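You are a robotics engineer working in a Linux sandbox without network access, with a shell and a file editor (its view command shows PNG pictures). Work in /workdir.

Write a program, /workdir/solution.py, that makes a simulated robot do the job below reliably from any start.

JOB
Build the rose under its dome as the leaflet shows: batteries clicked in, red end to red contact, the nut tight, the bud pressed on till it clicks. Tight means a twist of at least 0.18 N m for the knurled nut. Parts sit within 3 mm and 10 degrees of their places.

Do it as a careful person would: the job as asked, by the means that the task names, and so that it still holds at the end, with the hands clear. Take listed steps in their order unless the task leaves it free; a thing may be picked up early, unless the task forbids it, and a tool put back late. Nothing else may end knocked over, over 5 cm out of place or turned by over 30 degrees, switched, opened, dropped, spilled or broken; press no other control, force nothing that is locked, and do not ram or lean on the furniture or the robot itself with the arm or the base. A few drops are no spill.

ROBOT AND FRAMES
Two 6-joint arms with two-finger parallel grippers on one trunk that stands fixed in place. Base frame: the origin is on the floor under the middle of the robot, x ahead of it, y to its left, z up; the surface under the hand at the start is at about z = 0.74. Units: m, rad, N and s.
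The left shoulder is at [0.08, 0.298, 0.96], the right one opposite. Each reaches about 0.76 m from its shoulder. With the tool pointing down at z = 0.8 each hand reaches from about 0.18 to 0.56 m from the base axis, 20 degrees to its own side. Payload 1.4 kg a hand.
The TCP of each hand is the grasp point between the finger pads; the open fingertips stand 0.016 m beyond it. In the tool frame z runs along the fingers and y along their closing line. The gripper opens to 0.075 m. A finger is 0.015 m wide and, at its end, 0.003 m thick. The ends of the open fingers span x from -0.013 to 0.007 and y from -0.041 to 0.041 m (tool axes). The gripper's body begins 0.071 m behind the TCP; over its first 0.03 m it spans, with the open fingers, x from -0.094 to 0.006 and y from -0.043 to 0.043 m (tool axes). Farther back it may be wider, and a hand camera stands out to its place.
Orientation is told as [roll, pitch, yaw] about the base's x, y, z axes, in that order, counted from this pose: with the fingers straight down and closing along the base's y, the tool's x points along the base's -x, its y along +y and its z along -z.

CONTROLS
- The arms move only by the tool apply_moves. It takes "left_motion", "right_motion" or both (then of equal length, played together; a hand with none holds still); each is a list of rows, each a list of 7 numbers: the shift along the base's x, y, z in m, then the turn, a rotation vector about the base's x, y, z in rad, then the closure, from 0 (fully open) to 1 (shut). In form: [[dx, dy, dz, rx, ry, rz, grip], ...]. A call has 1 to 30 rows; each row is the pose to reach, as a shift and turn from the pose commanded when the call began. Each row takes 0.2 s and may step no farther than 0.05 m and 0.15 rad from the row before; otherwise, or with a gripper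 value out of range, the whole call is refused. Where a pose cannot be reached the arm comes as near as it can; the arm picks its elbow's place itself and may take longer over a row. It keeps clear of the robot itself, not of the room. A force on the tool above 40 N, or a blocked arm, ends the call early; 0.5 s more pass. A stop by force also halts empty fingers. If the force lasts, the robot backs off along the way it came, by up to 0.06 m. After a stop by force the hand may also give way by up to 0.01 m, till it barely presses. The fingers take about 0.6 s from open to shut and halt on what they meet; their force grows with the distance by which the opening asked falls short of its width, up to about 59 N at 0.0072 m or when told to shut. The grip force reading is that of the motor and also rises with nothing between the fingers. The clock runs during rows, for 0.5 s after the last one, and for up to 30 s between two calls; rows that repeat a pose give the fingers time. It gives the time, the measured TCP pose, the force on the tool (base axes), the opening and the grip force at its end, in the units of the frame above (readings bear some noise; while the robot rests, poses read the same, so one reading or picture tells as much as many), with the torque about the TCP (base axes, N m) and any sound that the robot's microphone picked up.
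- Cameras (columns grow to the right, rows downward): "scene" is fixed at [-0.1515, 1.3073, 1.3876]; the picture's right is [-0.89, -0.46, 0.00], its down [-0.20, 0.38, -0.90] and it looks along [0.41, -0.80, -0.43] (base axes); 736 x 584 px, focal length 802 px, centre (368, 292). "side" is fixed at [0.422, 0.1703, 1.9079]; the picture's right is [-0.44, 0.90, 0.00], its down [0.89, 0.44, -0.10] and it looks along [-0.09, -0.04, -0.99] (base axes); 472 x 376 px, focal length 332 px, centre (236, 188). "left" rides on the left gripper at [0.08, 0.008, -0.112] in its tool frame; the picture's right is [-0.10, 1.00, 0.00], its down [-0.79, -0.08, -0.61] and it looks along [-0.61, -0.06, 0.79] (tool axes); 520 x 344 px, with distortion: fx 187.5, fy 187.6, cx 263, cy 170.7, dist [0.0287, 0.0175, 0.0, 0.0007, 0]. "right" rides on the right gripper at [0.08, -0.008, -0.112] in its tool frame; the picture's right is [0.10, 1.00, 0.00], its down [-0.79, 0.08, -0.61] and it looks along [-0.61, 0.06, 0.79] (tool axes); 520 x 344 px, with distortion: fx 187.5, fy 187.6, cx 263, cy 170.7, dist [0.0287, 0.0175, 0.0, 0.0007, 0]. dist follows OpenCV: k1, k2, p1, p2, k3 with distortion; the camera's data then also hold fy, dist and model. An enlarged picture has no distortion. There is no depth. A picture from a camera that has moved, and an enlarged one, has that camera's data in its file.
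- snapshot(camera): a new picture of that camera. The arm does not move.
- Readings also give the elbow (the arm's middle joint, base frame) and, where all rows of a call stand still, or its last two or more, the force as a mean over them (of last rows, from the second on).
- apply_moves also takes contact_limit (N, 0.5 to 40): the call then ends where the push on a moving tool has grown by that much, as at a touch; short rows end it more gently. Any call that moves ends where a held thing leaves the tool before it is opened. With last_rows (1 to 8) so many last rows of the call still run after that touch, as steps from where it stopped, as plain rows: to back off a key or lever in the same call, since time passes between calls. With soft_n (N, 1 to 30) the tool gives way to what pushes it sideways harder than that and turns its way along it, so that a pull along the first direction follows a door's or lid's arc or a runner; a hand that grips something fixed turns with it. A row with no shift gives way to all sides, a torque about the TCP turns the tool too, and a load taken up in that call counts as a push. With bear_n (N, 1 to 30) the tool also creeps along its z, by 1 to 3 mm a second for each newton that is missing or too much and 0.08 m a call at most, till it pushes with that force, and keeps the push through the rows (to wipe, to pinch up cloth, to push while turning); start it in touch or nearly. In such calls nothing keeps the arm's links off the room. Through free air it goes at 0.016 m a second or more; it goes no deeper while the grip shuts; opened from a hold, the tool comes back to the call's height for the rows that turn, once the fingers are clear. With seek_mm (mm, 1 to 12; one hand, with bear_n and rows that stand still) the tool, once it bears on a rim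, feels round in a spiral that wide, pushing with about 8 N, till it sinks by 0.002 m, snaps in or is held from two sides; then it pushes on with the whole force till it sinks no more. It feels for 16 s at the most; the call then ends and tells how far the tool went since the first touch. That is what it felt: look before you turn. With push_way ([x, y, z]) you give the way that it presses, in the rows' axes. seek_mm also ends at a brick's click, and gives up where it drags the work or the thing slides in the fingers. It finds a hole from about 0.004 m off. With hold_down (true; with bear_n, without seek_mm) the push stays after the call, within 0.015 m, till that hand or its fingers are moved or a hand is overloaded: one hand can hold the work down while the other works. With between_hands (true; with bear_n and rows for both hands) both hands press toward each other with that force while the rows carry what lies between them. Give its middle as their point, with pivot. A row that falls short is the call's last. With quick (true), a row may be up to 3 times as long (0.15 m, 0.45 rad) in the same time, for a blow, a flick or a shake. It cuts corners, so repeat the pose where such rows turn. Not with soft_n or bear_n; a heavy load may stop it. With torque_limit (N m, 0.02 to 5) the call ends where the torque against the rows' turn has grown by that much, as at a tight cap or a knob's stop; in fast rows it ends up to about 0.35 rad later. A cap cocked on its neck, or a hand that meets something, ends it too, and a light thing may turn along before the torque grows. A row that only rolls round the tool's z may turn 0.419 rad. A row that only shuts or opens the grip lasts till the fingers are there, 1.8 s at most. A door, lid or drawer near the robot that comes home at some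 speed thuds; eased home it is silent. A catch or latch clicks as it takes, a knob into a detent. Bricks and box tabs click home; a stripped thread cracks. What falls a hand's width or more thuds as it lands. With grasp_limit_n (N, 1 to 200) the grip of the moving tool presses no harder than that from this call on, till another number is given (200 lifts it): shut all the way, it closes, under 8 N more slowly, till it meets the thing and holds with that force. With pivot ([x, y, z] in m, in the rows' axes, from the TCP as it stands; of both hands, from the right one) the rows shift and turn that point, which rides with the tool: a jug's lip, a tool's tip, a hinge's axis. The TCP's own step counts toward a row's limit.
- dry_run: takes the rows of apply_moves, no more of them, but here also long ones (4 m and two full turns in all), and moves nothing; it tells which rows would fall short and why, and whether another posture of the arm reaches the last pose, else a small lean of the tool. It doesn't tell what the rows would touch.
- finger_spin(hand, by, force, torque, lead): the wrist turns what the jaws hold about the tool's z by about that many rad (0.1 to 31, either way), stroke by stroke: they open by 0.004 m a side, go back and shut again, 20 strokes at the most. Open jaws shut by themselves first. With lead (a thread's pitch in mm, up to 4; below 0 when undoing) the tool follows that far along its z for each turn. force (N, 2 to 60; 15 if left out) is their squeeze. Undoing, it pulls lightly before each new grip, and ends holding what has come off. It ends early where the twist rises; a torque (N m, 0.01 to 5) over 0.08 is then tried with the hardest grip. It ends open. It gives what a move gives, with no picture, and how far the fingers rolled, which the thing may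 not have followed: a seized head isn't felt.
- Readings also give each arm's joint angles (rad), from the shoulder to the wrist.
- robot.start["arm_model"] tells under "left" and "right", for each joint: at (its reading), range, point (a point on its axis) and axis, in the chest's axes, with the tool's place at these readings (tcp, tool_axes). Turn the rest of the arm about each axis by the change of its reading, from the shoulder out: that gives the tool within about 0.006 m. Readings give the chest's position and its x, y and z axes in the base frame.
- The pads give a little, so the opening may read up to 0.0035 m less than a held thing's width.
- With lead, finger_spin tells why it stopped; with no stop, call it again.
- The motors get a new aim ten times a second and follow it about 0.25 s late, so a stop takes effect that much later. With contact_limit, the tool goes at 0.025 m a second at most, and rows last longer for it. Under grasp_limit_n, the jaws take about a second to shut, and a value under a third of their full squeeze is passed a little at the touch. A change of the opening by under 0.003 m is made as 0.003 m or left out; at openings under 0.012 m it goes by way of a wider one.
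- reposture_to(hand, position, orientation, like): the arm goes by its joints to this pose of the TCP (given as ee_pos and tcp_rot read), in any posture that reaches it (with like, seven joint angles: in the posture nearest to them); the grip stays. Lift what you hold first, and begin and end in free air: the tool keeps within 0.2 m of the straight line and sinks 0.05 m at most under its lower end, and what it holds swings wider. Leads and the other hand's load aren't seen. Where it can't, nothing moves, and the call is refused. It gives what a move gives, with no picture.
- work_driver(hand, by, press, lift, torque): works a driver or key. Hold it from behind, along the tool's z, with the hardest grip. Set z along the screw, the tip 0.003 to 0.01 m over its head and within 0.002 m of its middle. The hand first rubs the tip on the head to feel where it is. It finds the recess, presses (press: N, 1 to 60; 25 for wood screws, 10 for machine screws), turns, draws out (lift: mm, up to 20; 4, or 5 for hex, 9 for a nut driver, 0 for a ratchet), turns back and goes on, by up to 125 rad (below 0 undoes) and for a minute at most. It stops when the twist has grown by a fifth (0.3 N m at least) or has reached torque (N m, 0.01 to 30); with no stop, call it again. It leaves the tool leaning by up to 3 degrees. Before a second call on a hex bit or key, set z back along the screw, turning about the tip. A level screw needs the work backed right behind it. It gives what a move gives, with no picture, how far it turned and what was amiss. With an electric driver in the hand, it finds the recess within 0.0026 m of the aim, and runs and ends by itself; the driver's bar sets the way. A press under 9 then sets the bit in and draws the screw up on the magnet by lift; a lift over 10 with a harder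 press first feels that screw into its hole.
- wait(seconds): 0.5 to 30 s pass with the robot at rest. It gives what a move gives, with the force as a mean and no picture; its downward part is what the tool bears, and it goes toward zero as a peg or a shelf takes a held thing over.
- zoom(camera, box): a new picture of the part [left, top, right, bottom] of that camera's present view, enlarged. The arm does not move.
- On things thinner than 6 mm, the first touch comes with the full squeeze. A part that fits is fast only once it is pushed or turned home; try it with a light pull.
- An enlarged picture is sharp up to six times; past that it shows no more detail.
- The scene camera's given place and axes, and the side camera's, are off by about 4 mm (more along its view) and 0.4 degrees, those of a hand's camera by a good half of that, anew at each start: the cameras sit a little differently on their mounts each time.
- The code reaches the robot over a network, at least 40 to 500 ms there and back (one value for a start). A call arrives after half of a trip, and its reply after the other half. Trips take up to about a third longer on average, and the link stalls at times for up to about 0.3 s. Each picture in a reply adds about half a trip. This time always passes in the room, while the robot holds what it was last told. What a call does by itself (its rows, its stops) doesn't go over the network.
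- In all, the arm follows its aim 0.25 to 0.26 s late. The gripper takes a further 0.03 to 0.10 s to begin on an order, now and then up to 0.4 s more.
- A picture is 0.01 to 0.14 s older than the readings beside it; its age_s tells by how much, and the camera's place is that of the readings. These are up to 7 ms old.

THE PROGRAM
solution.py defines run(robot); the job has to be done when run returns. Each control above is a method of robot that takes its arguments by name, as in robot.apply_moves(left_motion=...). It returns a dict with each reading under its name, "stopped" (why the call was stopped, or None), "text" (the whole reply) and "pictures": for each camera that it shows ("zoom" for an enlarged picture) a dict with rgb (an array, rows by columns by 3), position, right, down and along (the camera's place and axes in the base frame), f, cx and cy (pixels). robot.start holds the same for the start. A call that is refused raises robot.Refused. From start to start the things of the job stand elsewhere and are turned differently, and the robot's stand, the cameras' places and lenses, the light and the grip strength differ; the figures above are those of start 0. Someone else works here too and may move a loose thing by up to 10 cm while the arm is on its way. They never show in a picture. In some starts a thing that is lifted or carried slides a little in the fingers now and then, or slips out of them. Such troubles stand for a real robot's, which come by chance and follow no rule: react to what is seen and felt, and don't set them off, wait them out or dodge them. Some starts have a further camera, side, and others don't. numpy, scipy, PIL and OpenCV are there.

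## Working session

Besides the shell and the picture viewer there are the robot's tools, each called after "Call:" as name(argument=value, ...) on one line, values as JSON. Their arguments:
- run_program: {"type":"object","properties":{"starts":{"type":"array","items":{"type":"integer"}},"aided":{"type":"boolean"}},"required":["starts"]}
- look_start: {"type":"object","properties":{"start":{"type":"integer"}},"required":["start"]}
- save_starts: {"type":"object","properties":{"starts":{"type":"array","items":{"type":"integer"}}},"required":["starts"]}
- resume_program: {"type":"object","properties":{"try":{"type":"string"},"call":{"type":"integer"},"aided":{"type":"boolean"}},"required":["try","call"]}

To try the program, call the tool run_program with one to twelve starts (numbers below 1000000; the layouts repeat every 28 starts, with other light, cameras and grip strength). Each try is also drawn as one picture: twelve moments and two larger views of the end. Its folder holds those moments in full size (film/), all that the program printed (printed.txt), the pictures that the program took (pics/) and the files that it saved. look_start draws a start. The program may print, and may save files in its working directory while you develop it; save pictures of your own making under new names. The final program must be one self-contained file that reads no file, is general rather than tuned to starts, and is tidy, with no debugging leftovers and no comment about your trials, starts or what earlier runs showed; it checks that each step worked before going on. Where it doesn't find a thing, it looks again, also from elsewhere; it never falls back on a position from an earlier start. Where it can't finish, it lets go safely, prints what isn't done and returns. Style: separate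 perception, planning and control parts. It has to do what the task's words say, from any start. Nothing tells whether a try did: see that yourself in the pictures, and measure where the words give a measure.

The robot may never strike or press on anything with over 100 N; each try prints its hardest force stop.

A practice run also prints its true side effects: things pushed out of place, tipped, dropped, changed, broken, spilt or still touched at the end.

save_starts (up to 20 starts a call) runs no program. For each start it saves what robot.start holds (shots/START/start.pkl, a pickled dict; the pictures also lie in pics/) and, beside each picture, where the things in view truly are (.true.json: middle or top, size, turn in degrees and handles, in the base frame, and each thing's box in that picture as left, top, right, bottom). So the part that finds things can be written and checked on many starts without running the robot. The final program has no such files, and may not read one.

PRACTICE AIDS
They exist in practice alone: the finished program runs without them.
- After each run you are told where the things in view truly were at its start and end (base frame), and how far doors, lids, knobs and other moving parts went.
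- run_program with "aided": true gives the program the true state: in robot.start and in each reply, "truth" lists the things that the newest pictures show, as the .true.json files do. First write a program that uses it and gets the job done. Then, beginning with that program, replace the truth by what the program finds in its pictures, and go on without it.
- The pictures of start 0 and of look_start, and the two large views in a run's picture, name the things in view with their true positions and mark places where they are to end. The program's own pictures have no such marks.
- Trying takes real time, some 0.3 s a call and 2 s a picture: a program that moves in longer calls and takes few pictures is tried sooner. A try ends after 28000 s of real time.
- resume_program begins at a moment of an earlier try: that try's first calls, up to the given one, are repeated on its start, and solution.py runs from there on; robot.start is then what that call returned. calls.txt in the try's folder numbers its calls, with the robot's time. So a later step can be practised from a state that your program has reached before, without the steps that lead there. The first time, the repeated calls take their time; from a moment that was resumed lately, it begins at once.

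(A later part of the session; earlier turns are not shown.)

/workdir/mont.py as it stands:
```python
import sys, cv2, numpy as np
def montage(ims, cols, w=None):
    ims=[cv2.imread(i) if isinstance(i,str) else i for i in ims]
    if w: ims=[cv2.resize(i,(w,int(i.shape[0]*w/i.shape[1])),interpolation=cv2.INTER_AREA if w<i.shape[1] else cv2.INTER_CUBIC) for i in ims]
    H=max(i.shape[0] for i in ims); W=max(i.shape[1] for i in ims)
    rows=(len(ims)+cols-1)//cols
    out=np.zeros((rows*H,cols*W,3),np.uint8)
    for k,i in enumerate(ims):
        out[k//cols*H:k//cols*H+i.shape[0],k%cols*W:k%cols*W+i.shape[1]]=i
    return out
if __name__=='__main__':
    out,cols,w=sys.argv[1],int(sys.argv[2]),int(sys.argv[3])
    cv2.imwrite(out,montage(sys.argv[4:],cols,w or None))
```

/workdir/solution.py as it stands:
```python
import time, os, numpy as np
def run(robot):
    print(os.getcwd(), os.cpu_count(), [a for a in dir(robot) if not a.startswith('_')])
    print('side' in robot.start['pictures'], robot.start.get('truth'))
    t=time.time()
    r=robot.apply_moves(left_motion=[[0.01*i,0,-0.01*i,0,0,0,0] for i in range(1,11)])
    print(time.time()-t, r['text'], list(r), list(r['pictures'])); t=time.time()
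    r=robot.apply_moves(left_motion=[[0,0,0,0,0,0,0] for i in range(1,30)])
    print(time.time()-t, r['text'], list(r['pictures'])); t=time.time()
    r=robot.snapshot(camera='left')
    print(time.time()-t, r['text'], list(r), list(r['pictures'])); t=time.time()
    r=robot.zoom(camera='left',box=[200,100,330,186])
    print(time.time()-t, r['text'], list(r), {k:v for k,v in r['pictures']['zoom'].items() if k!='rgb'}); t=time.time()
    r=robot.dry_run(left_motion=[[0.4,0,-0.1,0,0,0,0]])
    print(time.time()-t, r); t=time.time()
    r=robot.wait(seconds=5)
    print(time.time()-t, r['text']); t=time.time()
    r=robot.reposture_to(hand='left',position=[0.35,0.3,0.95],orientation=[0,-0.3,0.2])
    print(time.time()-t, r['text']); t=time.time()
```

```bash
cd /workdir; cat $(ls -d runs/* | tail -1)/printed.txt | cut -c1-700
```

```text
/workdir/runs/004_start0 2 ['Refused', 'start']
True [{'name': 'dome base', 'centre': [0.435, 0.11, 0.767], 'size': [0.152, 0.152, 0.054], 'yaw': -95.0, 'tilt': 0, 'foot_top_z': [0.74, 0.794]}, {'name': 'battery cover', 'centre': [0.331, -0.187, 0.747], 'size': [0.112, 0.112, 0.014], 'yaw': 110.0, 'tilt': 0, 'foot_top_z': [0.74, 0.754]}, {'name': 'rose stem', 'centre': [0.445, 0.286, 0.799], 'size': [0.006, 0.006, 0.112], 'yaw': -89.0, 'tilt': 0, 'foot_top_z': [0.743, 0.855]}, {'name': 'rose leaf', 'centre': [0.224, 0.495, 0.745], 'size': [0.057, 0.03, 0.022], 'yaw': -115.0, 'tilt': 24, 'foot_top_z': [0.722, 0.768]}, {'name': 'rose leaf', 'centre': [0.272, 0.208, 0.745], 'size': [0.057, 0.03, 0.022], 'yaw': 107.0, 'tilt': 24, 'foot_top_z'
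0.8403027057647705 t: 2.6
left_ee_pos: [0.3858, 0.2678, 0.9176]
left_tcp_rot: [0.005, 0.007, 0.002]
left_force: [-4.1, 0.3, -1.0]
left_torque: [0.03, 0.02, 0.02]
left_width: 0.075
left_grip_force: 0.0
left_joint angles: [0.089, 0.408, 0.0, 1.581, 1.161, 1.576, 0.091]
left_elbow: [0.184, 0.2889, 1.2019]
right_ee_pos: [0.2697, -0.0445, 0.9664]
right_tcp_rot: [0.003, -0.005, 0.003]
right_force: [-0.3, 0.9, -0.3]
right_torque: [0.02, -0.02, -0.03]
right_width: 0.075
right_grip_force: 0.1
right_joint angles: [0.791, 0.333, 0.0, 1.487, 1.314, 1.573, 0.787]
right_elbow: [0.1352, -0.2241, 1.209]
left joints allow a turn about the tool's z of: [2.269, -1.92]
chest position: [-0.0001, 0.0001, 0.9602]
chest axes: [[1.0, 0.0, 0.0], [0.0, 1.0, 0.0], [0.0, 0.0, 1.0]] ['stopped', 'text', 't', 'left_ee_pos', 'left_tcp_rot', 'left_force', 'left_torque', 'left_width', 'left_grip_force', 'left_joint angles', 'left_elbow', 'right_ee_pos', 'right_tcp_rot', 'right_force', 'right_torque', 'right_width', 'right_grip_force', 'right_joint angles', 'right_elbow', "left joints allow a turn about the tool's z of", 'chest position', 'chest axes', 'truth', 'pictures'] []
1.8961429595947266 t: 9.0
left_ee_pos: [0.3862, 0.268, 0.9178]
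left_tcp_rot: [0.005, 0.005, 0.002]
left_force: [-2.8, -0.6, -1.0]
left_mean force: [-3.05, -0.22, -0.52]
left_torque: [0.01, 0.0, 0.04]
left_width: 0.075
left_grip_force: 0.1
left_joint angles: [0.089, 0.408, 0.0, 1.58, 1.159, 1.576, 0.091]
left_elbow: [0.184, 0.2889, 1.2019]
right_ee_pos: [0.2697, -0.0445, 0.9663]
right_tcp_rot: [0.003, -0.005, 0.003]
right_force: [0.3, 0.3, 0.0]
right_mean force: [0.01, 0.1, 0.1]
right_torque: [-0.01, 0.02, 0.01]
right_width: 0.075
right_grip_force: 0.0
right_joint angles: [0.791, 0.333, 0.0, 1.487, 1.314, 1.573, 0.787]
right_elbow: [0.1352, -0.2241, 1.209]
left joints allow a turn about the tool's z of: [2.269, -1.92]
chest position: [-0.0001, 0.0001, 0.9602]
chest axes: [[1.0, 0.0, 0.0], [0.0, 1.0, 0.0], [0.0, 0.0, 1.0]] []
0.635124921798706 taken ['stopped', 'text', 'taken', 'truth', 'pictures'] ['left']
0.35894322395324707 4.02 times; it has an f, cx and cy of its own ['stopped', 'text', '4.02 times; it has an f, cx and cy of its own', 'truth', 'pictures'] {'position': array([0.3071, 0.2758, 1.0298]), 'right': array([0.095 , 0.9955, 0.0046]), 'down': array([ 0.7915, -0.0783,  0.6061]), 'along': array([ 0.6037, -0.054 , -0.7954]), 'f': 753.0, 'cx': 252.0, 'cy': 283.8, 'age_s': 0.029}
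0.13654756546020508 {'stopped': None, 'text': 'left hand would fall short: row 1 (row 1: joint 4 at its end (1 is at the shoulder); short by 0.276 m and 0.0 rad; no clear posture reaches the last pose from here)', 'left hand would fall short': 'row 1 (row 1: joint 4 at its end (1 is at the shoulder); short by 0.276 m and 0.0 rad; no clear posture reaches the last pose from here)', 'truth': [{'name': 'dome base', 'centre': [0.435, 0.11, 0.767], 'size': [0.152, 0.152, 0.054], 'yaw': -95.0, 'tilt': 0, 'foot_top_z': [0.74, 0.794]}, {'name': 'battery cover', 'centre': [0.331, -0.187, 0.747], 'size': [0.112, 0.112, 0.014], 'yaw': 110.0, 'tilt': 0, 'foot_top_z': [0.74, 0.754]}, {'name': 'rose stem'
1.6061553955078125 t: 15.1
left_ee_pos: [0.3866, 0.2682, 0.918]
left_tcp_rot: [0.005, 0.005, 0.003]
left_force: [-2.3, -0.6, -0.7]
left_mean force: [-2.74, -0.09, -0.54]
left_torque: [0.01, 0.01, 0.03]
left_width: 0.075
left_grip_force: 0.1
left_joint angles: [0.087, 0.408, 0.0, 1.58, 1.159, 1.576, 0.091]
left_elbow: [0.184, 0.2889, 1.2019]
right_ee_pos: [0.2697, -0.0446, 0.9663]
right_tcp_rot: [0.003, -0.005, 0.003]
right_force: [-0.6, 0.3, 0.1]
right_mean force: [-0.02, 0.04, 0.02]
right_torque: [0.02, 0.01, -0.02]
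right_width: 0.075
right_grip_force: 0.1
right_joint angles: [0.791, 0.333, 0.0, 1.487, 1.314, 1.573, 0.787]
right_elbow: [0.1352, -0.2241, 1.209]
chest position: [-0.0001, 0.0001, 0.9602]
chest axes: [[1.0, 0.0, 0.0], [0.0, 1.0, 0.0], [0.0, 0.0, 1.0]]
0.6266541481018066 t: 16.2
left_ee_pos: [0.3515, 0.2993, 0.9495]
left_tcp_rot: [-0.002, -0.297, 0.192]
left_force: [3.4, -0.5, 0.8]
left_torque: [0.01, 0.06, -0.02]
left_width: 0.075
left_grip_force: 0.2
left_joint angles: [0.005, -0.026, 0.0, 1.962, 0.913, 1.627, 0.19]
left_elbow: [0.0729, 0.2999, 1.2239]
right_ee_pos: [0.2696, -0.0445, 0.9663]
right_tcp_rot: [0.003, -0.005, 0.003]
right_force: [0.6, 0.2, -0.7]
right_torque: [-0.02, -0.02, -0.03]
right_width: 0.075
right_grip_force: 0.1
right_joint angles: [0.791, 0.333, 0.0, 1.487, 1.314, 1.573, 0.787]
right_elbow: [0.1352, -0.2241, 1.209]
chest position: [-0.0001, 0.0001, 0.9602]
chest axes: [[1.0, 0.0, 0.0], [0.0, 1.0, 0.0], [0.0, 0.0, 1.0]]
```

```bash
mkdir -p /workdir/dev /workdir/repl; cd /workdir; cat > dev/repl_solution.py <<'E'
"""Development harness: runs python snippets dropped in /workdir/repl."""
import os, sys, time, glob, traceback, io, contextlib
def run(robot):
    sys.path.insert(0, '/workdir/dev'); sys.path.insert(0, '/workdir/src')
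    env = {'robot': robot}
    box = '/workdir/repl'
    last = time.time()
    idle = float(open('/workdir/repl/idle').read())
    while time.time() - last < idle:
        jobs = sorted(glob.glob(box + '/*.job'))
        if not jobs:
            time.sleep(0.1)
            continue
        job = jobs[0]
        code = open(job).read(); os.remove(job)
        if code.strip() == 'quit':
            open(job[:-4] + '.done', 'w').close()
            return
        with open(job[:-4] + '.out', 'w', buffering=1) as out, contextlib.redirect_stdout(out):
            try:
                exec(code, env)
            except BaseException:
                traceback.print_exc(file=out)
        open(job[:-4] + '.done', 'w').close()
        last = time.time()
        idle = float(open('/workdir/repl/idle').read())
E
cat > rx <<'E'
#!/bin/bash
# send stdin to the running REPL solution and wait for its output
id=/workdir/repl/$(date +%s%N)
cat > $id.tmp; mv $id.tmp $id.job
for i in $(seq 1 ${1:-5600}); do [ -e $id.done ] && break; sleep 0.1; done
cat $id.out 2>/dev/null; [ -e $id.done ] || echo "STILL RUNNING $id"
E
chmod +x rx; echo 700 > repl/idle; cp dev/repl_solution.py solution.py; echo 'print("hello", robot.start["t"])' > repl/0.job
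```

```text
(no output)
```

Call:
run_program(starts=[0], aided=true)

```text
start 0: the program ran to its end; ended at 0 s after 0 calls; force stops 0; side effects: none; picture: runs/005_start0/film.png
truly, at the start (base frame, m): dome base middle [0.435, 0.11, 0.767], turned -95.0 degrees; battery cover middle [0.331, -0.187, 0.747], turned 110.0 degrees; rose stem middle [0.445, 0.286, 0.799], turned -89.0 degrees; rose leaf middle [0.224, 0.495, 0.745], turned -115.0 degrees; rose leaf middle [0.272, 0.208, 0.745], turned 107.0 degrees; rose leaf middle [0.27, 0.378, 0.755], turned -164.0 degrees; rose calyx middle [0.313, 0.496, 0.761], turned -114.0 degrees; outer petal middle [0.62, 0.534, 0.744], turned 78.0 degrees; outer petal middle [0.391, 0.445, 0.744], turned -83.0 degrees; outer petal middle [0.612, 0.494, 0.744], turned -141.0 degrees; outer petal middle [0.291, 0.068, 0.744], turned 89.0 degrees; large petal ring middle [0.289, 0.586, 0.76], turned 100.0 degrees; small petal ring middle [0.564, 0.14, 0.757], turned -157.0 degrees; clear dome middle [0.51, -0.219, 0.831], turned -50.0 degrees; battery middle [0.546, 0.022, 0.747], turned -74.0 degrees; battery middle [0.505, -0.085, 0.747], turned 146.0 degrees
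truly, at the end (base frame, m): dome base middle [0.435, 0.11, 0.767], turned -95.0 degrees; battery cover middle [0.331, -0.187, 0.747], turned 110.0 degrees; rose stem middle [0.445, 0.286, 0.799], turned -89.0 degrees; rose leaf middle [0.224, 0.495, 0.745], turned -115.0 degrees; rose leaf middle [0.272, 0.208, 0.745], turned 107.0 degrees; rose leaf middle [0.27, 0.378, 0.755], turned -164.0 degrees; rose calyx middle [0.313, 0.496, 0.761], turned -114.0 degrees; outer petal middle [0.62, 0.534, 0.744], turned 78.0 degrees; outer petal middle [0.391, 0.445, 0.744], turned -83.0 degrees; outer petal middle [0.612, 0.494, 0.744], turned -141.0 degrees; outer petal middle [0.291, 0.068, 0.744], turned 89.0 degrees; large petal ring middle [0.289, 0.586, 0.76], turned 100.0 degrees; small petal ring middle [0.564, 0.14, 0.757], turned -157.0 degrees; clear dome middle [0.51, -0.219, 0.831], turned -50.0 degrees; battery middle [0.546, 0.022, 0.747], turned -74.0 degrees; battery middle [0.505, -0.085, 0.747], turned 146.0 degrees
```

```bash
cd /workdir; cat repl/0.out; rm -rf repl rx dev/repl_solution.py; python3 - <<'E'
import pickle,numpy as np
for s in (0,1,2,3):
    st=pickle.load(open(f'/workdir/shots/{s}/start.pkl','rb'))
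    for h in ('left','right'):
        p=st['pictures'][h]; print(s,h,p['f'],p['fy'],p['cx'],p['cy'],p['dist'],p['rgb'].shape, st[h+'_ee_pos'],st[h+'_tcp_rot'],st[h+'_joint angles'], st['arm_model'][h]['point'][0])
E
python3 - <<'E'
# rectify leaflets of several starts to compare
import cv2,sys
sys.path.insert(0,'/workdir')
from mont import montage
ims=[cv2.imread(f'/workdir/shots/{s}/pics/000_scene.png') for s in (14,16,22,27,13,25)]
cv2.imwrite('/workdir/tmp/a.jpg',montage(ims,3))
E
```

```text
hello 0.0
0 left 187.5 187.6 263.0 170.7 [0.0287 0.0175 0.     0.0007 0.    ] (344, 520, 3) [0.2903, 0.2678, 1.0154] [0.005, 0.002, -0.001] [0.119, 0.024, 0.0, 1.66, 1.459, 1.574, 0.119] [0.06, 0.3, -0.0409]
0 right 187.5 187.6 263.0 170.7 [0.0287 0.0175 0.     0.0007 0.    ] (344, 520, 3) [0.2697, -0.0446, 0.9663] [0.003, -0.005, 0.003] [0.791, 0.333, 0.0, 1.487, 1.314, 1.573, 0.787] [0.06, -0.3, -0.0409]
1 left 187.5 187.6 263.0 170.7 [0.0287 0.0175 0.     0.0007 0.    ] (344, 520, 3) [0.2821, 0.4311, 0.9655] [0.012, 0.003, 0.002] [-0.45, 0.093, 0.0, 1.785, 1.26, 1.585, -0.449] [0.06, 0.3, -0.0409]
1 right 187.5 187.6 263.0 170.7 [0.0287 0.0175 0.     0.0007 0.    ] (344, 520, 3) [0.3399, -0.1991, 0.9669] [0.007, 0.0, 0.0] [0.298, 0.257, 0.0, 1.587, 1.297, 1.564, 0.298] [0.06, -0.3, -0.0409]
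2 left 187.5 187.6 263.0 170.7 [0.0287 0.0175 0.     0.0007 0.    ] (344, 520, 3) [0.2715, 0.0365, 0.967] [-0.004, -0.011, -0.004] [0.803, 0.358, 0.0, 1.452, 1.321, 1.576, 0.799] [0.06, 0.3, -0.0409]
2 right 187.5 187.6 263.0 170.7 [0.0287 0.0175 0.     0.0007 0.    ] (344, 520, 3) [0.3099, -0.2464, 0.9657] [-0.004, -0.003, -0.003] [0.183, 0.099, 0.0, 1.777, 1.262, 1.574, 0.185] [0.06, -0.3, -0.0409]
3 left 187.5 187.6 263.0 170.7 [0.0287 0.0175 0.     0.0007 0.    ] (344, 520, 3) [0.3195, 0.2328, 0.9898] [0.007, 0.0, -0.002] [0.222, 0.148, 0.0, 1.627, 1.367, 1.578, 0.22] [0.06, 0.3, -0.0409]
3 right 187.5 187.6 263.0 170.7 [0.0287 0.0175 0.     0.0007 0.    ] (344, 520, 3) [0.3235, -0.0854, 0.967] [-0.001, -0.009, 0.002] [0.613, 0.394, 0.0, 1.4, 1.342, 1.578, 0.611] [0.06, -0.3, -0.0409]
```

View /workdir/tmp/a.jpg

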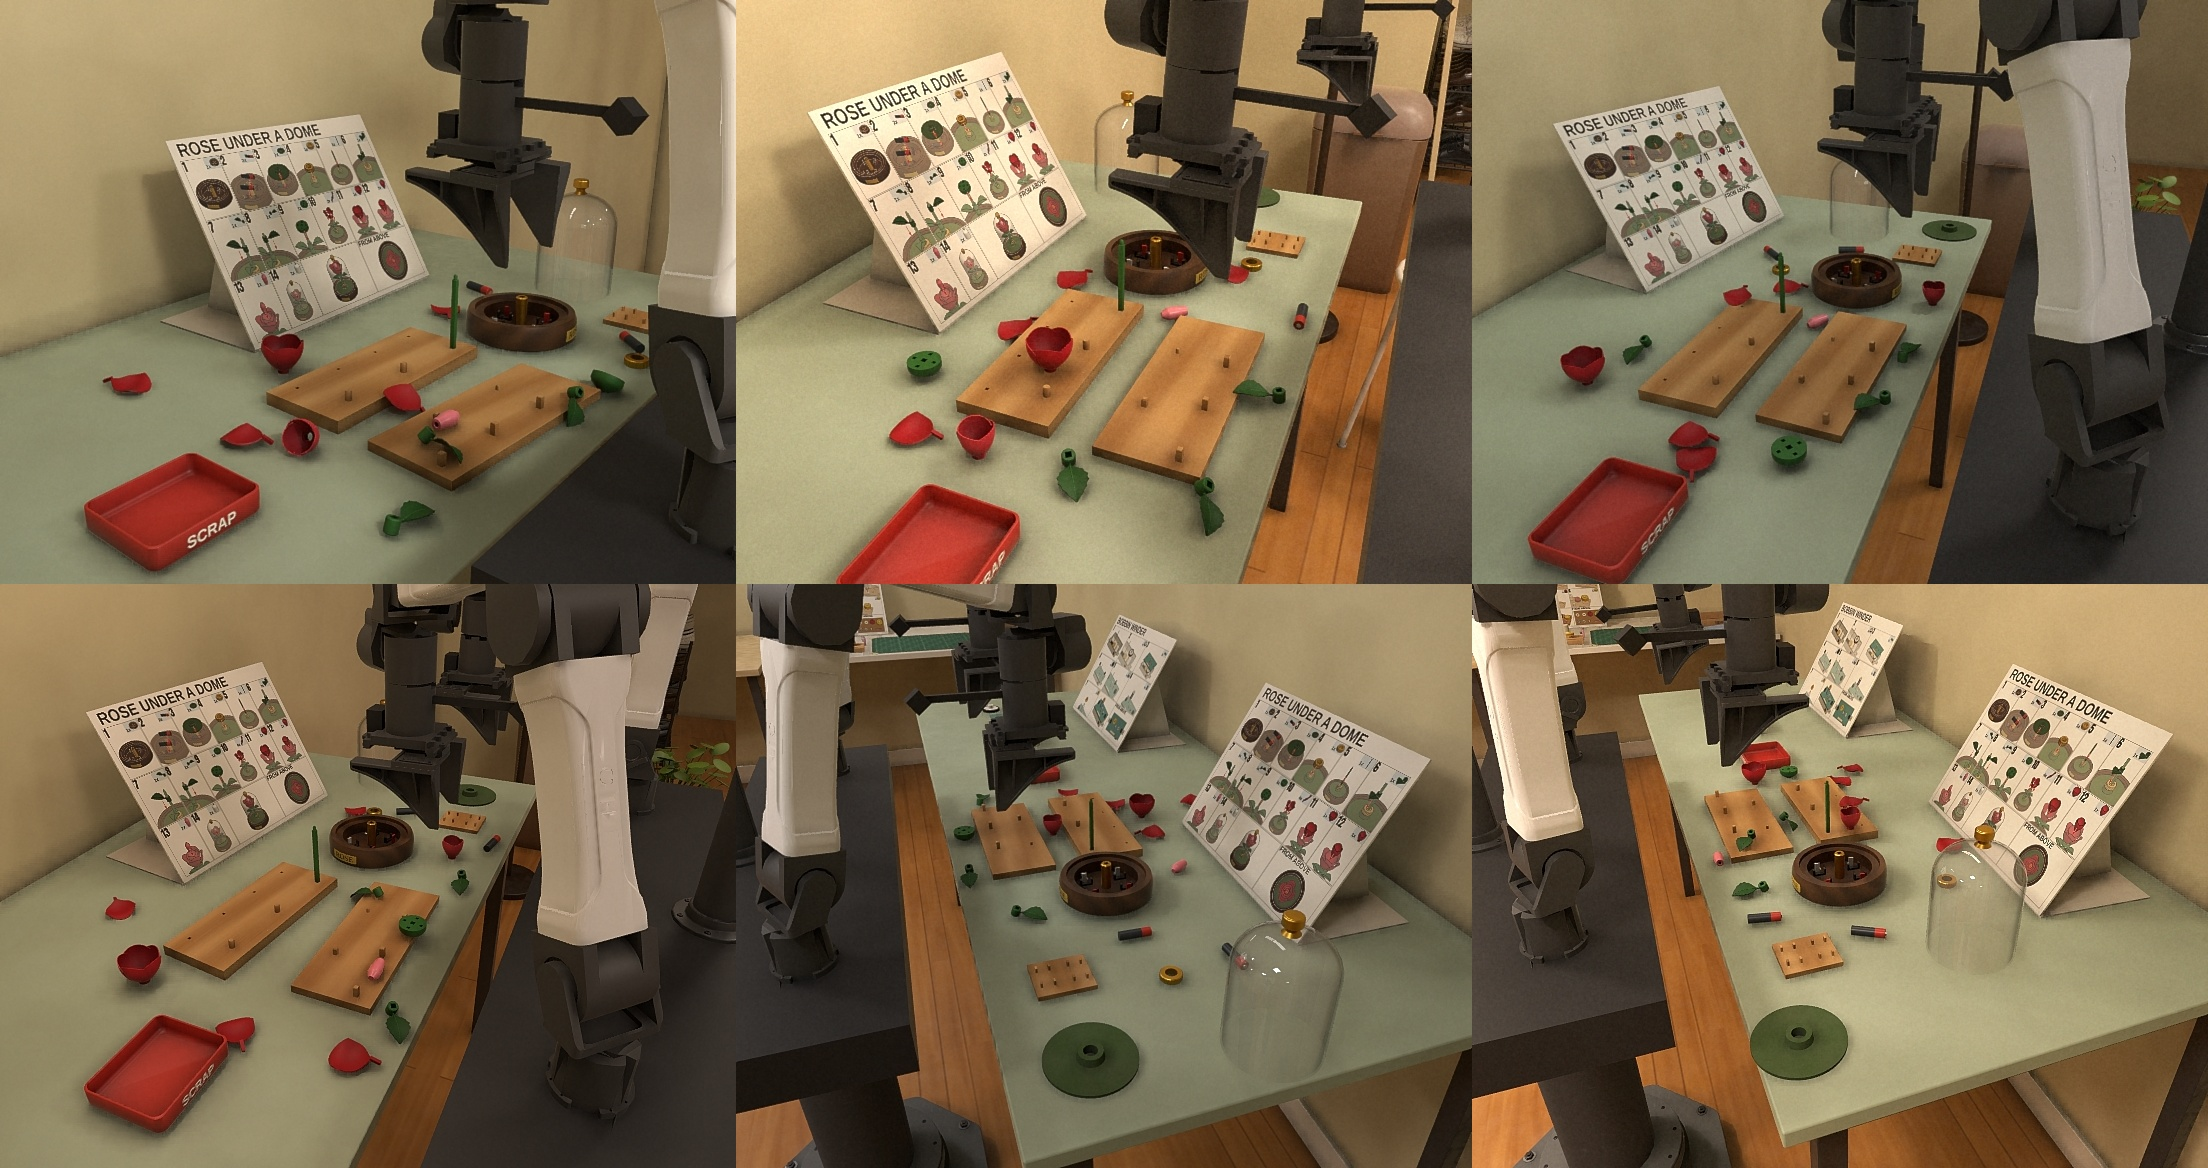

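```bash
mkdir -p /workdir/src; cd /workdir; python3 - <<'E'
import pickle,numpy as np
from scipy.spatial.transform import Rotation as Ro
np.set_printoptions(precision=5,suppress=True,linewidth=200)
for h in ('left','right'):
    acc=[]
    for s in range(28):
        st=pickle.load(open(f'shots/{s}/start.pkl','rb'))
        m=st['arm_model'][h]
        idx=[0,1,3,4,5,6]
        P=np.array(m['point'])[idx]; A=np.array(m['axis'])[idx]; q=np.array(m['at'])[idx]
        A/=np.linalg.norm(A,axis=1)[:,None]
        tcp=np.array(m['tcp']); R=np.array(m['tool_axes']).T
        q0=np.array([0,0,np.pi/2,np.pi/2,np.pi/2,0])
        for j in range(5,-1,-1):
            r=Ro.from_rotvec(A[j]*(q0[j]-q[j])).as_matrix()
            P[j+1:]=(P[j+1:]-P[j])@r.T+P[j]; A[j+1:]=A[j+1:]@r.T; tcp=r@(tcp-P[j])+P[j]; R=r@R
        acc.append(np.r_[P.ravel(),A.ravel(),tcp,R.ravel()])
        # camera in tool
        if s<2:
            p=st['pictures'][h]; Rc=np.c_[p['right'],p['down'],p['along']]
            Rt=np.array(m['tool_axes']).T; print(Rt.T@(p['position']-np.array(st[h+'_ee_pos'])), (Rt.T@Rc).T.ravel())
    acc=np.array(acc); a=acc.mean(0); print(h,'maxstd',acc.std(0).max())
    print(a[:18].reshape(6,3)); print(a[18:36].reshape(6,3)); print(a[36:39]); print(a[39:].reshape(3,3))
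E
```

```text
[ 0.07959  0.0085  -0.11144] [-0.0971   0.99533  0.00032 -0.78771 -0.07675 -0.61112 -0.60833 -0.05972  0.79148]
[ 0.07943  0.0068  -0.1112 ] [-0.09804  0.99513  0.00085 -0.78657 -0.07688 -0.61273 -0.60966 -0.06077  0.79031]
left maxstd 8.65693775162227e-05
[[ 0.06     0.3     -0.0409 ]
 [ 0.08     0.29997  0.     ]
 [ 0.07999  0.29998  0.26399]
 [ 0.32499  0.29996  0.324  ]
 [ 0.3645   0.3      0.25001]
 [ 0.32501  0.3      0.21469]]
[[ 0.       0.      -1.     ]
 [ 0.00001  1.       0.     ]
 [ 0.00001  1.       0.     ]
 [ 0.00001  1.       0.     ]
 [ 1.      -0.00001  0.00001]
 [-0.00001 -0.00001  1.     ]]
[0.28101 0.3     0.0837 ]
[[-1.00001  0.00002  0.00001]
 [ 0.00001  1.00001  0.00001]
 [-0.00002  0.      -1.     ]]
[ 0.07951 -0.00799 -0.11147] [ 0.09761  0.99528  0.00032 -0.78784  0.07752 -0.61099 -0.60812  0.05933  0.79171]
[ 0.07949 -0.00771 -0.11139] [ 0.09701  0.99528  0.00105 -0.78654  0.07725 -0.61263 -0.60986  0.05858  0.79035]
right maxstd 9.160378929662582e-05
[[ 0.06    -0.3     -0.0409 ]
 [ 0.08    -0.29998  0.     ]
 [ 0.08    -0.29997  0.26399]
 [ 0.32499 -0.29998  0.32401]
 [ 0.3645  -0.30001  0.25001]
 [ 0.325   -0.3      0.21471]]
[[ 0.       0.       1.     ]
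 [ 0.00001  1.       0.     ]
 [ 0.00001  1.       0.     ]
 [ 0.00001  1.      -0.     ]
 [-1.       0.00001  0.00001]
 [-0.00001 -0.      -1.     ]]
[ 0.28099 -0.3      0.0837 ]
[[-1.00001 -0.      -0.00001]
 [ 0.00001  1.00002 -0.     ]
 [ 0.00001 -0.      -1.00002]]
```

```bash
cd /workdir; cat > src/geometry.py <<'E'
import numpy as np
from scipy.spatial.transform import Rotation

# ----------------------------------------------------------------------------
# Geometry: poses are 4x4 matrices, lengths are metres, angles radians.
# ----------------------------------------------------------------------------
MM = 1e-3
DEG = np.pi / 180
X_AXIS, Y_AXIS, UP = np.eye(3)


def unit(v):
    v = np.asarray(v, float)
    return v / np.maximum(np.linalg.norm(v, axis=-1, keepdims=True), 1e-12)


def skew(v):
    return np.array([[0, -v[2], v[1]], [v[2], 0, -v[0]], [-v[1], v[0], 0.0]])


def rotation(vector):
    """Rotation matrix of a rotation vector."""
    angle = np.linalg.norm(vector)
    if angle < 1e-12:
        return np.eye(3)
    k = skew(np.asarray(vector) / angle)
    return np.eye(3) + np.sin(angle) * k + (1 - np.cos(angle)) * k @ k


def rotation_vector(matrix):
    return Rotation.from_matrix(matrix).as_rotvec()


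def pose(position=(0, 0, 0), matrix=None):
    result = np.eye(4)
    result[:3, 3] = position
    if matrix is not None:
        result[:3, :3] = matrix
    return result


def turn(axis, angle):
    return pose(matrix=rotation(np.asarray(axis, float) * angle))


def inverse(transform):
    back = transform[:3, :3].T
    return pose(-back @ transform[:3, 3], back)


def apply(transform, points):
    return np.asarray(points) @ transform[:3, :3].T + transform[:3, 3]


def shifted(transform, offset):
    """The pose moved by an offset given in its parent frame."""
    return pose(transform[:3, 3] + offset, transform[:3, :3])


def nudged(transform, twist):
    """The pose shifted by twist[:3] and turned about its own origin by twist[3:]."""
    return pose(transform[:3, 3] + twist[:3], rotation(twist[3:]) @ transform[:3, :3])


def difference(goal, start):
    """The twist for which nudged(start, twist) is goal."""
    return np.r_[goal[:3, 3] - start[:3, 3], rotation_vector(goal[:3, :3] @ start[:3, :3].T)]


def wrap(angle, period=2 * np.pi):
    return (angle + period / 2) % period - period / 2


def frame(z, y):
    """Rotation matrix with this z axis and its y axis as near to y as may be."""
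    z = unit(z)
    x = unit(np.cross(y, z))
    return np.column_stack([x, np.cross(z, x), z])
E
cat > src/kinematics.py <<'E'
import numpy as np
from scipy.spatial.transform import Rotation
from geometry import *

# ----------------------------------------------------------------------------
# Kinematics of the two arms.
# ----------------------------------------------------------------------------
HANDS = ("left", "right")
TOOL_DOWN = np.diag([-1.0, 1.0, -1.0])
SHOULDER_HEIGHT = 0.96
UPPER_ARM, FOREARM = 0.264, np.hypot(0.245, 0.06)
FOREARM_BEND = np.arctan2(0.06, 0.245)
WRIST_LINK = 0.074
WRIST_IN_TOOL = np.array([-0.044, 0.0, -0.1663])
JOINT_LOW = np.array([-2.583, -1.536, 0.035, -1.536, 0.035, -2.059])
JOINT_HIGH = np.array([3.019, 2.059, 3.054, 1.536, 3.107, 2.059])
JOINT_HOME = np.array([0, 0, 0.5, 0.5, 0.5, 0]) * np.pi


class Chain:
    """Forward and closed-form inverse kinematics of one arm."""

    def __init__(self, hand):
        self.side = side = 1.0 if hand == "left" else -1.0
        self.foot = np.array([0.06, 0.3 * side, SHOULDER_HEIGHT])
        self.points = self.foot + np.array([[0, 0, 0], [0.02, 0, 0], [0.02, 0, 0.264], [0.265, 0, 0.324],
                                            [0.265, 0, 0.25], [0.265, 0, 0.2147]])
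        self.axes = np.array([[0, 0, -side], [0, 1, 0], [0, 1, 0], [0, 1, 0], [side, 0, 0], [0, 0, side]], float)
        self.tool = pose(self.foot + [0.221, 0, 0.0837], TOOL_DOWN)

    def links(self, joints):
        """Joint points, joint axes and the tool pose."""
        carried = np.eye(4)
        points, axes = np.empty((6, 3)), np.empty((6, 3))
        for i in range(6):
            points[i], axes[i] = apply(carried, self.points[i]), carried[:3, :3] @ self.axes[i]
            spin = rotation(self.axes[i] * (joints[i] - JOINT_HOME[i]))
            carried = carried @ pose(self.points[i] - spin @ self.points[i], spin)
        return points, axes, carried @ self.tool

    def forward(self, joints):
        return self.links(joints)[2]

    def jacobian(self, joints, point=None):
        points, axes, tool = self.links(joints)
        point = tool[:3, 3] if point is None else point
        return np.vstack([np.cross(axes, point - points).T, axes.T])

    def solve(self, tools):
        """Joint angles for one tool pose or a stack of them; NaN where out of reach."""
        tools = np.asarray(tools)
        x, z = tools[..., :3, 0], tools[..., :3, 2]
        wrist = tools[..., :3, 3] + tools[..., :3, :3] @ WRIST_IN_TOOL - self.foot
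        heading = np.arctan2(wrist[..., 1], wrist[..., 0])
        zero = np.zeros_like(heading)
        ahead = np.stack([np.cos(heading), np.sin(heading), zero], -1)
        across = np.stack([-np.sin(heading), np.cos(heading), zero], -1)
        pitch = np.arctan2(-z[..., 2], (z * ahead).sum(-1))
        pitch = wrap(pitch - np.pi / 2) + np.pi / 2
        swing = np.arcsin(np.clip((z * across).sum(-1), -1, 1))
        top = np.sin(pitch)[..., None] * ahead + np.cos(pitch)[..., None] * UP
        roll = np.arctan2((np.cross(top, -x) * -z).sum(-1), (top * -x).sum(-1))
        out = np.hypot(wrist[..., 0], wrist[..., 1]) - 0.02 - WRIST_LINK * np.cos(pitch)
        high = wrist[..., 2] + WRIST_LINK * np.sin(pitch)
        with np.errstate(invalid="ignore"):
            elbow = np.arccos((out ** 2 + high ** 2 - UPPER_ARM ** 2 - FOREARM ** 2) / (2 * UPPER_ARM * FOREARM))
        lean = np.arctan2(out, high) - np.arctan2(FOREARM * np.sin(elbow), UPPER_ARM + FOREARM * np.cos(elbow))
        elbow = elbow + FOREARM_BEND
        return np.stack([-self.side * heading, lean, elbow, pitch + np.pi / 2 - lean - elbow,
                         np.pi / 2 + self.side * swing, self.side * roll], -1)

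    @staticmethod
    def slack(joints):
        """How far the joints stand from their nearest end; negative beyond it."""
        room = np.minimum(joints - JOINT_LOW, JOINT_HIGH - joints)
        room[..., 2] = np.minimum(room[..., 2], joints[..., 2] - FOREARM_BEND - 0.2)
        return np.nan_to_num(room.min(-1), nan=-1.0)


CHAINS = {hand: Chain(hand) for hand in HANDS}


def read_tool(reply, hand):
    matrix = Rotation.from_euler("xyz", reply[hand + "_tcp_rot"]).as_matrix() @ TOOL_DOWN
    return pose(reply[hand + "_ee_pos"], matrix)


def read_joints(reply, hand):
    return np.delete(np.array(reply[hand + "_joint angles"], float), 2)
E
cat > dev/t_kin.py <<'E'
import sys; sys.path.insert(0,'/workdir/src')
import pickle
from kinematics import *
np.set_printoptions(precision=4,suppress=True,linewidth=200)
rng=np.random.default_rng(0)
for h in HANDS:
    c=CHAINS[h]; e=0
    for i in range(200):
        q=np.array([rng.uniform(-1,1),rng.uniform(0,1.2),rng.uniform(.5,1.8),rng.uniform(-.5,1.4),rng.uniform(.5,2.6),rng.uniform(-2,2)])
        e=max(e,abs(c.solve(c.forward(q))-q).max())
    print(h,e)
    for s in range(4):
        st=pickle.load(open(f'/workdir/shots/{s}/start.pkl','rb'))
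        print(difference(read_tool(st,h),c.forward(read_joints(st,h))))
# reach table: max radius for tilt / height
c=CHAINS['right']
for z in (0.745,0.8,0.85,0.9,0.95,1.0,1.05,1.1,1.15):
    o=f'z={z}: '
    for tilt in (-30,-15,0,15,30,45,60,90):
        rs=np.arange(0.1,0.85,0.005)
        T=np.array([pose(c.foot*[1,1,0]+[r,0,z],rotation(Y_AXIS*-tilt*DEG)@TOOL_DOWN) for r in rs])
        ok=c.slack(c.solve(T))>0.03
        o+=f' t{tilt}:'+(f'{rs[ok].min():.2f}-{rs[ok].max():.2f}' if ok.any() else '-')
    print(o)
E
python3 dev/t_kin.py
```

```text
left 2.042810365310288e-14
[-0.      0.0001 -0.0002  0.0017  0.001  -0.001 ]
[-0.0004 -0.0002 -0.0003 -0.0024  0.0001  0.001 ]
[-0.0002 -0.      0.0003 -0.      0.0001 -0.0001]
[-0.     -0.     -0.     -0.0001  0.0012  0.    ]
right 1.454392162258955e-14
[ 0.0001 -0.0004 -0.0003 -0.0008  0.0019 -0.001 ]
[-0.0002  0.0002  0.0001  0.0003 -0.0014 -0.    ]
[ 0.0001 -0.0003 -0.0001 -0.0015  0.0011 -0.001 ]
[ 0.0002 -0.     -0.0004  0.0017 -0.0003  0.    ]
z=0.745:  t-30:0.10-0.36 t-15:0.10-0.43 t0:0.10-0.49 t15:0.13-0.55 t30:0.20-0.61 t45:0.26-0.67 t60:0.34-0.72 t90:0.60-0.74
z=0.8:  t-30:0.10-0.34 t-15:0.10-0.42 t0:0.10-0.48 t15:0.10-0.55 t30:0.17-0.61 t45:0.25-0.67 t60:0.30-0.72 t90:0.57-0.76
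z=0.85:  t-30:0.10-0.31 t-15:0.10-0.39 t0:0.10-0.47 t15:0.10-0.53 t30:0.10-0.60 t45:0.14-0.66 t60:0.29-0.72 t90:0.54-0.77
z=0.9:  t-30:0.10-0.26 t-15:0.10-0.36 t0:0.10-0.45 t15:0.10-0.52 t30:0.10-0.59 t45:0.12-0.65 t60:0.19-0.71 t90:0.48-0.77
z=0.95:  t-30:0.10-0.13 t-15:0.10-0.29 t0:0.10-0.41 t15:0.10-0.50 t30:0.10-0.57 t45:0.10-0.63 t60:0.16-0.70 t90:0.35-0.77
z=1.0:  t-30:- t-15:- t0:0.11-0.34 t15:0.10-0.46 t30:0.10-0.54 t45:0.10-0.61 t60:0.13-0.68 t90:0.30-0.77
z=1.05:  t-30:- t-15:- t0:- t15:0.14-0.40 t30:0.10-0.50 t45:0.10-0.58 t60:0.13-0.65 t90:0.23-0.76
z=1.1:  t-30:- t-15:- t0:- t15:- t30:0.14-0.46 t45:0.10-0.54 t60:0.13-0.62 t90:0.19-0.74
z=1.15:  t-30:- t-15:- t0:- t15:- t30:0.24-0.35 t45:0.12-0.49 t60:0.13-0.58 t90:0.17-0.72
```

```bash
cd /workdir; cat > dev/basic.py <<'E'
"""Minimal driver for experiments."""
import sys; sys.path.insert(0,'/workdir/src')
import pickle, time
from kinematics import *
np.set_printoptions(precision=4,suppress=True,linewidth=200)
class Basic:
    def __init__(s,robot):
        s.r=robot; s.last=robot.start; s.cmd={h:read_tool(robot.start,h) for h in HANDS}; s.grip={h:0 for h in HANDS}; s.log=[]
    def sync(s,h,T):
        e=Rotation.from_matrix(T[:3,:3]@TOOL_DOWN).as_euler('xyz')
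        s.last=s.r.reposture_to(hand=h,position=list(T[:3,3]),orientation=list(e)); s.cmd[h]=T
    def play(s,h,Ts,grip=None,**kw):
        if grip is not None: s.grip[h]=grip
        for i in range(0,len(Ts),30):
            part=Ts[i:i+30]
            rows=[list(map(float,difference(T,s.cmd[h])))+[s.grip[h]] for T in part]
            s.last=s.r.apply_moves(**{h+'_motion':rows},**kw); s.cmd[h]=part[-1]
            if s.last['stopped']: print('STOPPED',s.last['stopped']); break
        return s.last
    def line(s,h,T,step=0.04,hold=0,**kw):
        d=difference(T,s.cmd[h]); n=int(max(1,np.ceil(np.linalg.norm(d[:3])/step),np.ceil(np.linalg.norm(d[3:])/0.14)))
        return s.play(h,[nudged(s.cmd[h],d*(i+1)/n) for i in range(n)]+[T]*hold,**kw)
    def joint(s,h,T,**kw):
        c=CHAINS[h]; a=c.solve(s.cmd[h]); b=c.solve(T); n=1
        while True:
            Ts=[c.forward(a+(b-a)*i/n) for i in range(n+1)]
            d=np.array([difference(Ts[i+1],Ts[i]) for i in range(n)])
            if np.linalg.norm(d[:,:3],axis=1).max()<0.045 and np.linalg.norm(d[:,3:],axis=1).max()<0.14: break
            n+=1
        return s.play(h,Ts[1:],**kw)
    def pic(s,cam,box=None,**tag):
        r=s.r.snapshot(camera=cam) if box is None else s.r.zoom(camera=cam,box=[float(b) for b in box])
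        p=r['pictures'][cam if box is None else 'zoom']
        s.log.append(dict(cam=cam,box=box,pic=p,state={k:v for k,v in s.last.items() if k not in('pictures','truth','text')},cmd=dict(s.cmd),**tag))
        return p
    def save(s,name='log.pkl'): pickle.dump(s.log,open(name,'wb'))
def tool(p,heading,tilt,swing=0,roll=0):
    return pose(p,rotation(UP*heading)@rotation(Y_AXIS*-tilt)@rotation(X_AXIS*swing)@rotation(UP*roll)@TOOL_DOWN)
def project(p,X):
    d=np.asarray(X)-p['position']; z=d@p['along']
    return np.stack([p['cx']+p['f']*(d@p['right'])/z,p['cy']+p['f']*(d@p['down'])/z],-1)
GRIP_PTS=np.array([[0,0.041,0.016],[0,-0.041,0.016],[-0.094,0.05,-0.071],[-0.094,-0.05,-0.071],[0.1,0.02,-0.112],[0.1,-0.02,-0.112],[-0.1,0,-0.2]])
E
cat > solution.py <<'E'
import sys; sys.path.insert(0,'/workdir/dev')
from basic import *
def run(robot):
    b=Basic(robot); rng=np.random.default_rng(1); t0=time.time()
    park={h:tool([0.2,0.55*CHAINS[h].side,1.02],CHAINS[h].side*0.9,0.3) for h in HANDS}
    for h in HANDS: b.joint(h,park[h])
    for cam in ('scene','side'):
        p=b.pic(cam); H,W=p['rgb'].shape[:2]
        for i in range(3):
            for j in range(3): b.pic(cam,[W*i/3,H*j/3,W*(i+1)/3,H*(j+1)/3])
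    for h in HANDS:
        c=CHAINS[h]; n=0
        while n<45:
            P=np.array([rng.uniform(0.25,0.55),c.side*rng.uniform(-0.1,0.4),rng.uniform(0.89,1.05)])
            hd=np.arctan2(P[1]-c.foot[1],P[0]-c.foot[0])
            T=tool(P,hd,rng.uniform(-.3,1.0),rng.uniform(-.7,.7),rng.uniform(-1.8,1.8))
            q=c.solve(T)
            if c.slack(q)<0.08: continue
            a=c.solve(b.cmd[h]); ok=True
            for u in np.linspace(0,1,12):
                G=apply(c.forward(a+(q-a)*u),GRIP_PTS)
                low=np.where(np.hypot(G[:,0]-0.51,G[:,1]+0.22)<0.17,0.955,0.885)
                if (G[:,2]<low).any() or G[:,0].max()>0.66 or G[:,0].min()<0.1 and u>0.5: ok=False
            if not ok: continue
            b.joint(h,T); b.last=robot.wait(seconds=0.5); b.pic(h); n+=1
        b.joint(h,park[h])
    b.save(); print(time.time()-t0)
E
```

```text
(no output)
```

Call:
run_program(starts=[0,28])

```text
start 0: the program ran to its end; ended at 395 s after 294 calls; force stops 0; side effects: none; picture: runs/006_start0/film.png
truly, at the start (base frame, m): dome base middle [0.435, 0.11, 0.767], turned -95.0 degrees; battery cover middle [0.331, -0.187, 0.747], turned 110.0 degrees; rose stem middle [0.445, 0.286, 0.799], turned -89.0 degrees; rose leaf middle [0.224, 0.495, 0.745], turned -115.0 degrees; rose leaf middle [0.272, 0.208, 0.745], turned 107.0 degrees; rose leaf middle [0.27, 0.378, 0.755], turned -164.0 degrees; rose calyx middle [0.313, 0.496, 0.761], turned -114.0 degrees; outer petal middle [0.62, 0.534, 0.744], turned 78.0 degrees; outer petal middle [0.391, 0.445, 0.744], turned -83.0 degrees; outer petal middle [0.612, 0.494, 0.744], turned -141.0 degrees; outer petal middle [0.291, 0.068, 0.744], turned 89.0 degrees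; large petal ring middle [0.289, 0.586, 0.76], turned 100.0 degrees; small petal ring middle [0.564, 0.14, 0.757], turned -157.0 degrees; clear dome middle [0.51, -0.219, 0.831], turned -50.0 degrees; battery middle [0.546, 0.022, 0.747], turned -74.0 degrees; battery middle [0.505, -0.085, 0.747], turned 146.0 degrees
truly, at the end (base frame, m): dome base middle [0.435, 0.11, 0.767], turned -95.0 degrees; battery cover middle [0.331, -0.187, 0.747], turned 110.0 degrees; rose stem middle [0.445, 0.286, 0.799], turned -89.0 degrees; rose leaf middle [0.224, 0.495, 0.745], turned -115.0 degrees; rose leaf middle [0.272, 0.208, 0.745], turned 107.0 degrees; rose leaf middle [0.27, 0.378, 0.755], turned -164.0 degrees; rose calyx middle [0.313, 0.496, 0.761], turned -114.0 degrees; outer petal middle [0.62, 0.534, 0.744], turned 78.0 degrees; outer petal middle [0.391, 0.445, 0.744], turned -83.0 degrees; outer petal middle [0.612, 0.494, 0.744], turned -141.0 degrees; outer petal middle [0.291, 0.068, 0.744], turned 89.0 degrees; large petal ring middle [0.289, 0.586, 0.76], turned 100.0 degrees; small petal ring middle [0.564, 0.14, 0.757], turned -157.0 degrees; clear dome middle [0.51, -0.219, 0.831], turned -50.0 degrees; battery middle [0.546, 0.022, 0.747], turned -74.0 degrees; battery middle [0.505, -0.085, 0.747], turned 146.0 degrees
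274.12560629844666

start 28: the program ran to its end; ended at 468 s after 294 calls; force stops 0; side effects: none; picture: runs/006_start28/film.png
truly, at the start (base frame, m): dome base middle [0.435, 0.11, 0.767], turned -95.0 degrees; battery cover middle [0.331, -0.187, 0.747], turned 110.0 degrees; rose stem middle [0.445, 0.286, 0.799], turned -89.0 degrees; rose leaf middle [0.224, 0.495, 0.745], turned -115.0 degrees; rose leaf middle [0.272, 0.208, 0.745], turned 107.0 degrees; rose leaf middle [0.27, 0.378, 0.755], turned -164.0 degrees; rose calyx middle [0.313, 0.496, 0.761], turned -114.0 degrees; outer petal middle [0.62, 0.534, 0.744], turned 78.0 degrees; outer petal middle [0.391, 0.445, 0.744], turned -83.0 degrees; outer petal middle [0.612, 0.494, 0.744], turned -141.0 degrees; outer petal middle [0.291, 0.068, 0.744], turned 89.0 degrees; large petal ring middle [0.289, 0.586, 0.76], turned 100.0 degrees; small petal ring middle [0.564, 0.14, 0.757], turned -157.0 degrees; clear dome middle [0.51, -0.219, 0.831], turned -50.0 degrees; battery middle [0.546, 0.022, 0.747], turned -74.0 degrees; battery middle [0.505, -0.085, 0.747], turned 146.0 degrees
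truly, at the end (base frame, m): dome base middle [0.435, 0.11, 0.767], turned -95.0 degrees; battery cover middle [0.331, -0.187, 0.747], turned 110.0 degrees; rose stem middle [0.445, 0.286, 0.799], turned -89.0 degrees; rose leaf middle [0.224, 0.495, 0.745], turned -115.0 degrees; rose leaf middle [0.272, 0.208, 0.745], turned 107.0 degrees; rose leaf middle [0.27, 0.378, 0.755], turned -164.0 degrees; rose calyx middle [0.313, 0.496, 0.761], turned -114.0 degrees; outer petal middle [0.62, 0.534, 0.744], turned 78.0 degrees; outer petal middle [0.391, 0.445, 0.744], turned -83.0 degrees; outer petal middle [0.612, 0.494, 0.744], turned -141.0 degrees; outer petal middle [0.291, 0.068, 0.744], turned 89.0 degrees; large petal ring middle [0.289, 0.586, 0.76], turned 100.0 degrees; small petal ring middle [0.564, 0.14, 0.757], turned -157.0 degrees; clear dome middle [0.51, -0.219, 0.831], turned -50.0 degrees; battery middle [0.546, 0.022, 0.747], turned -74.0 degrees; battery middle [0.505, -0.085, 0.747], turned 146.0 degrees
300.3807954788208
```

```bash
cd /workdir; ls runs; R=$(ls -d runs/*start0 | tail -1); python3 mont.py tmp/a.jpg 5 390 $(ls $R/pics/*left.png | head -11) $(ls $R/pics/*right.png | head -9)
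```

```text
003_start0
004_start0
005_start0
006_start0
006_start28
```

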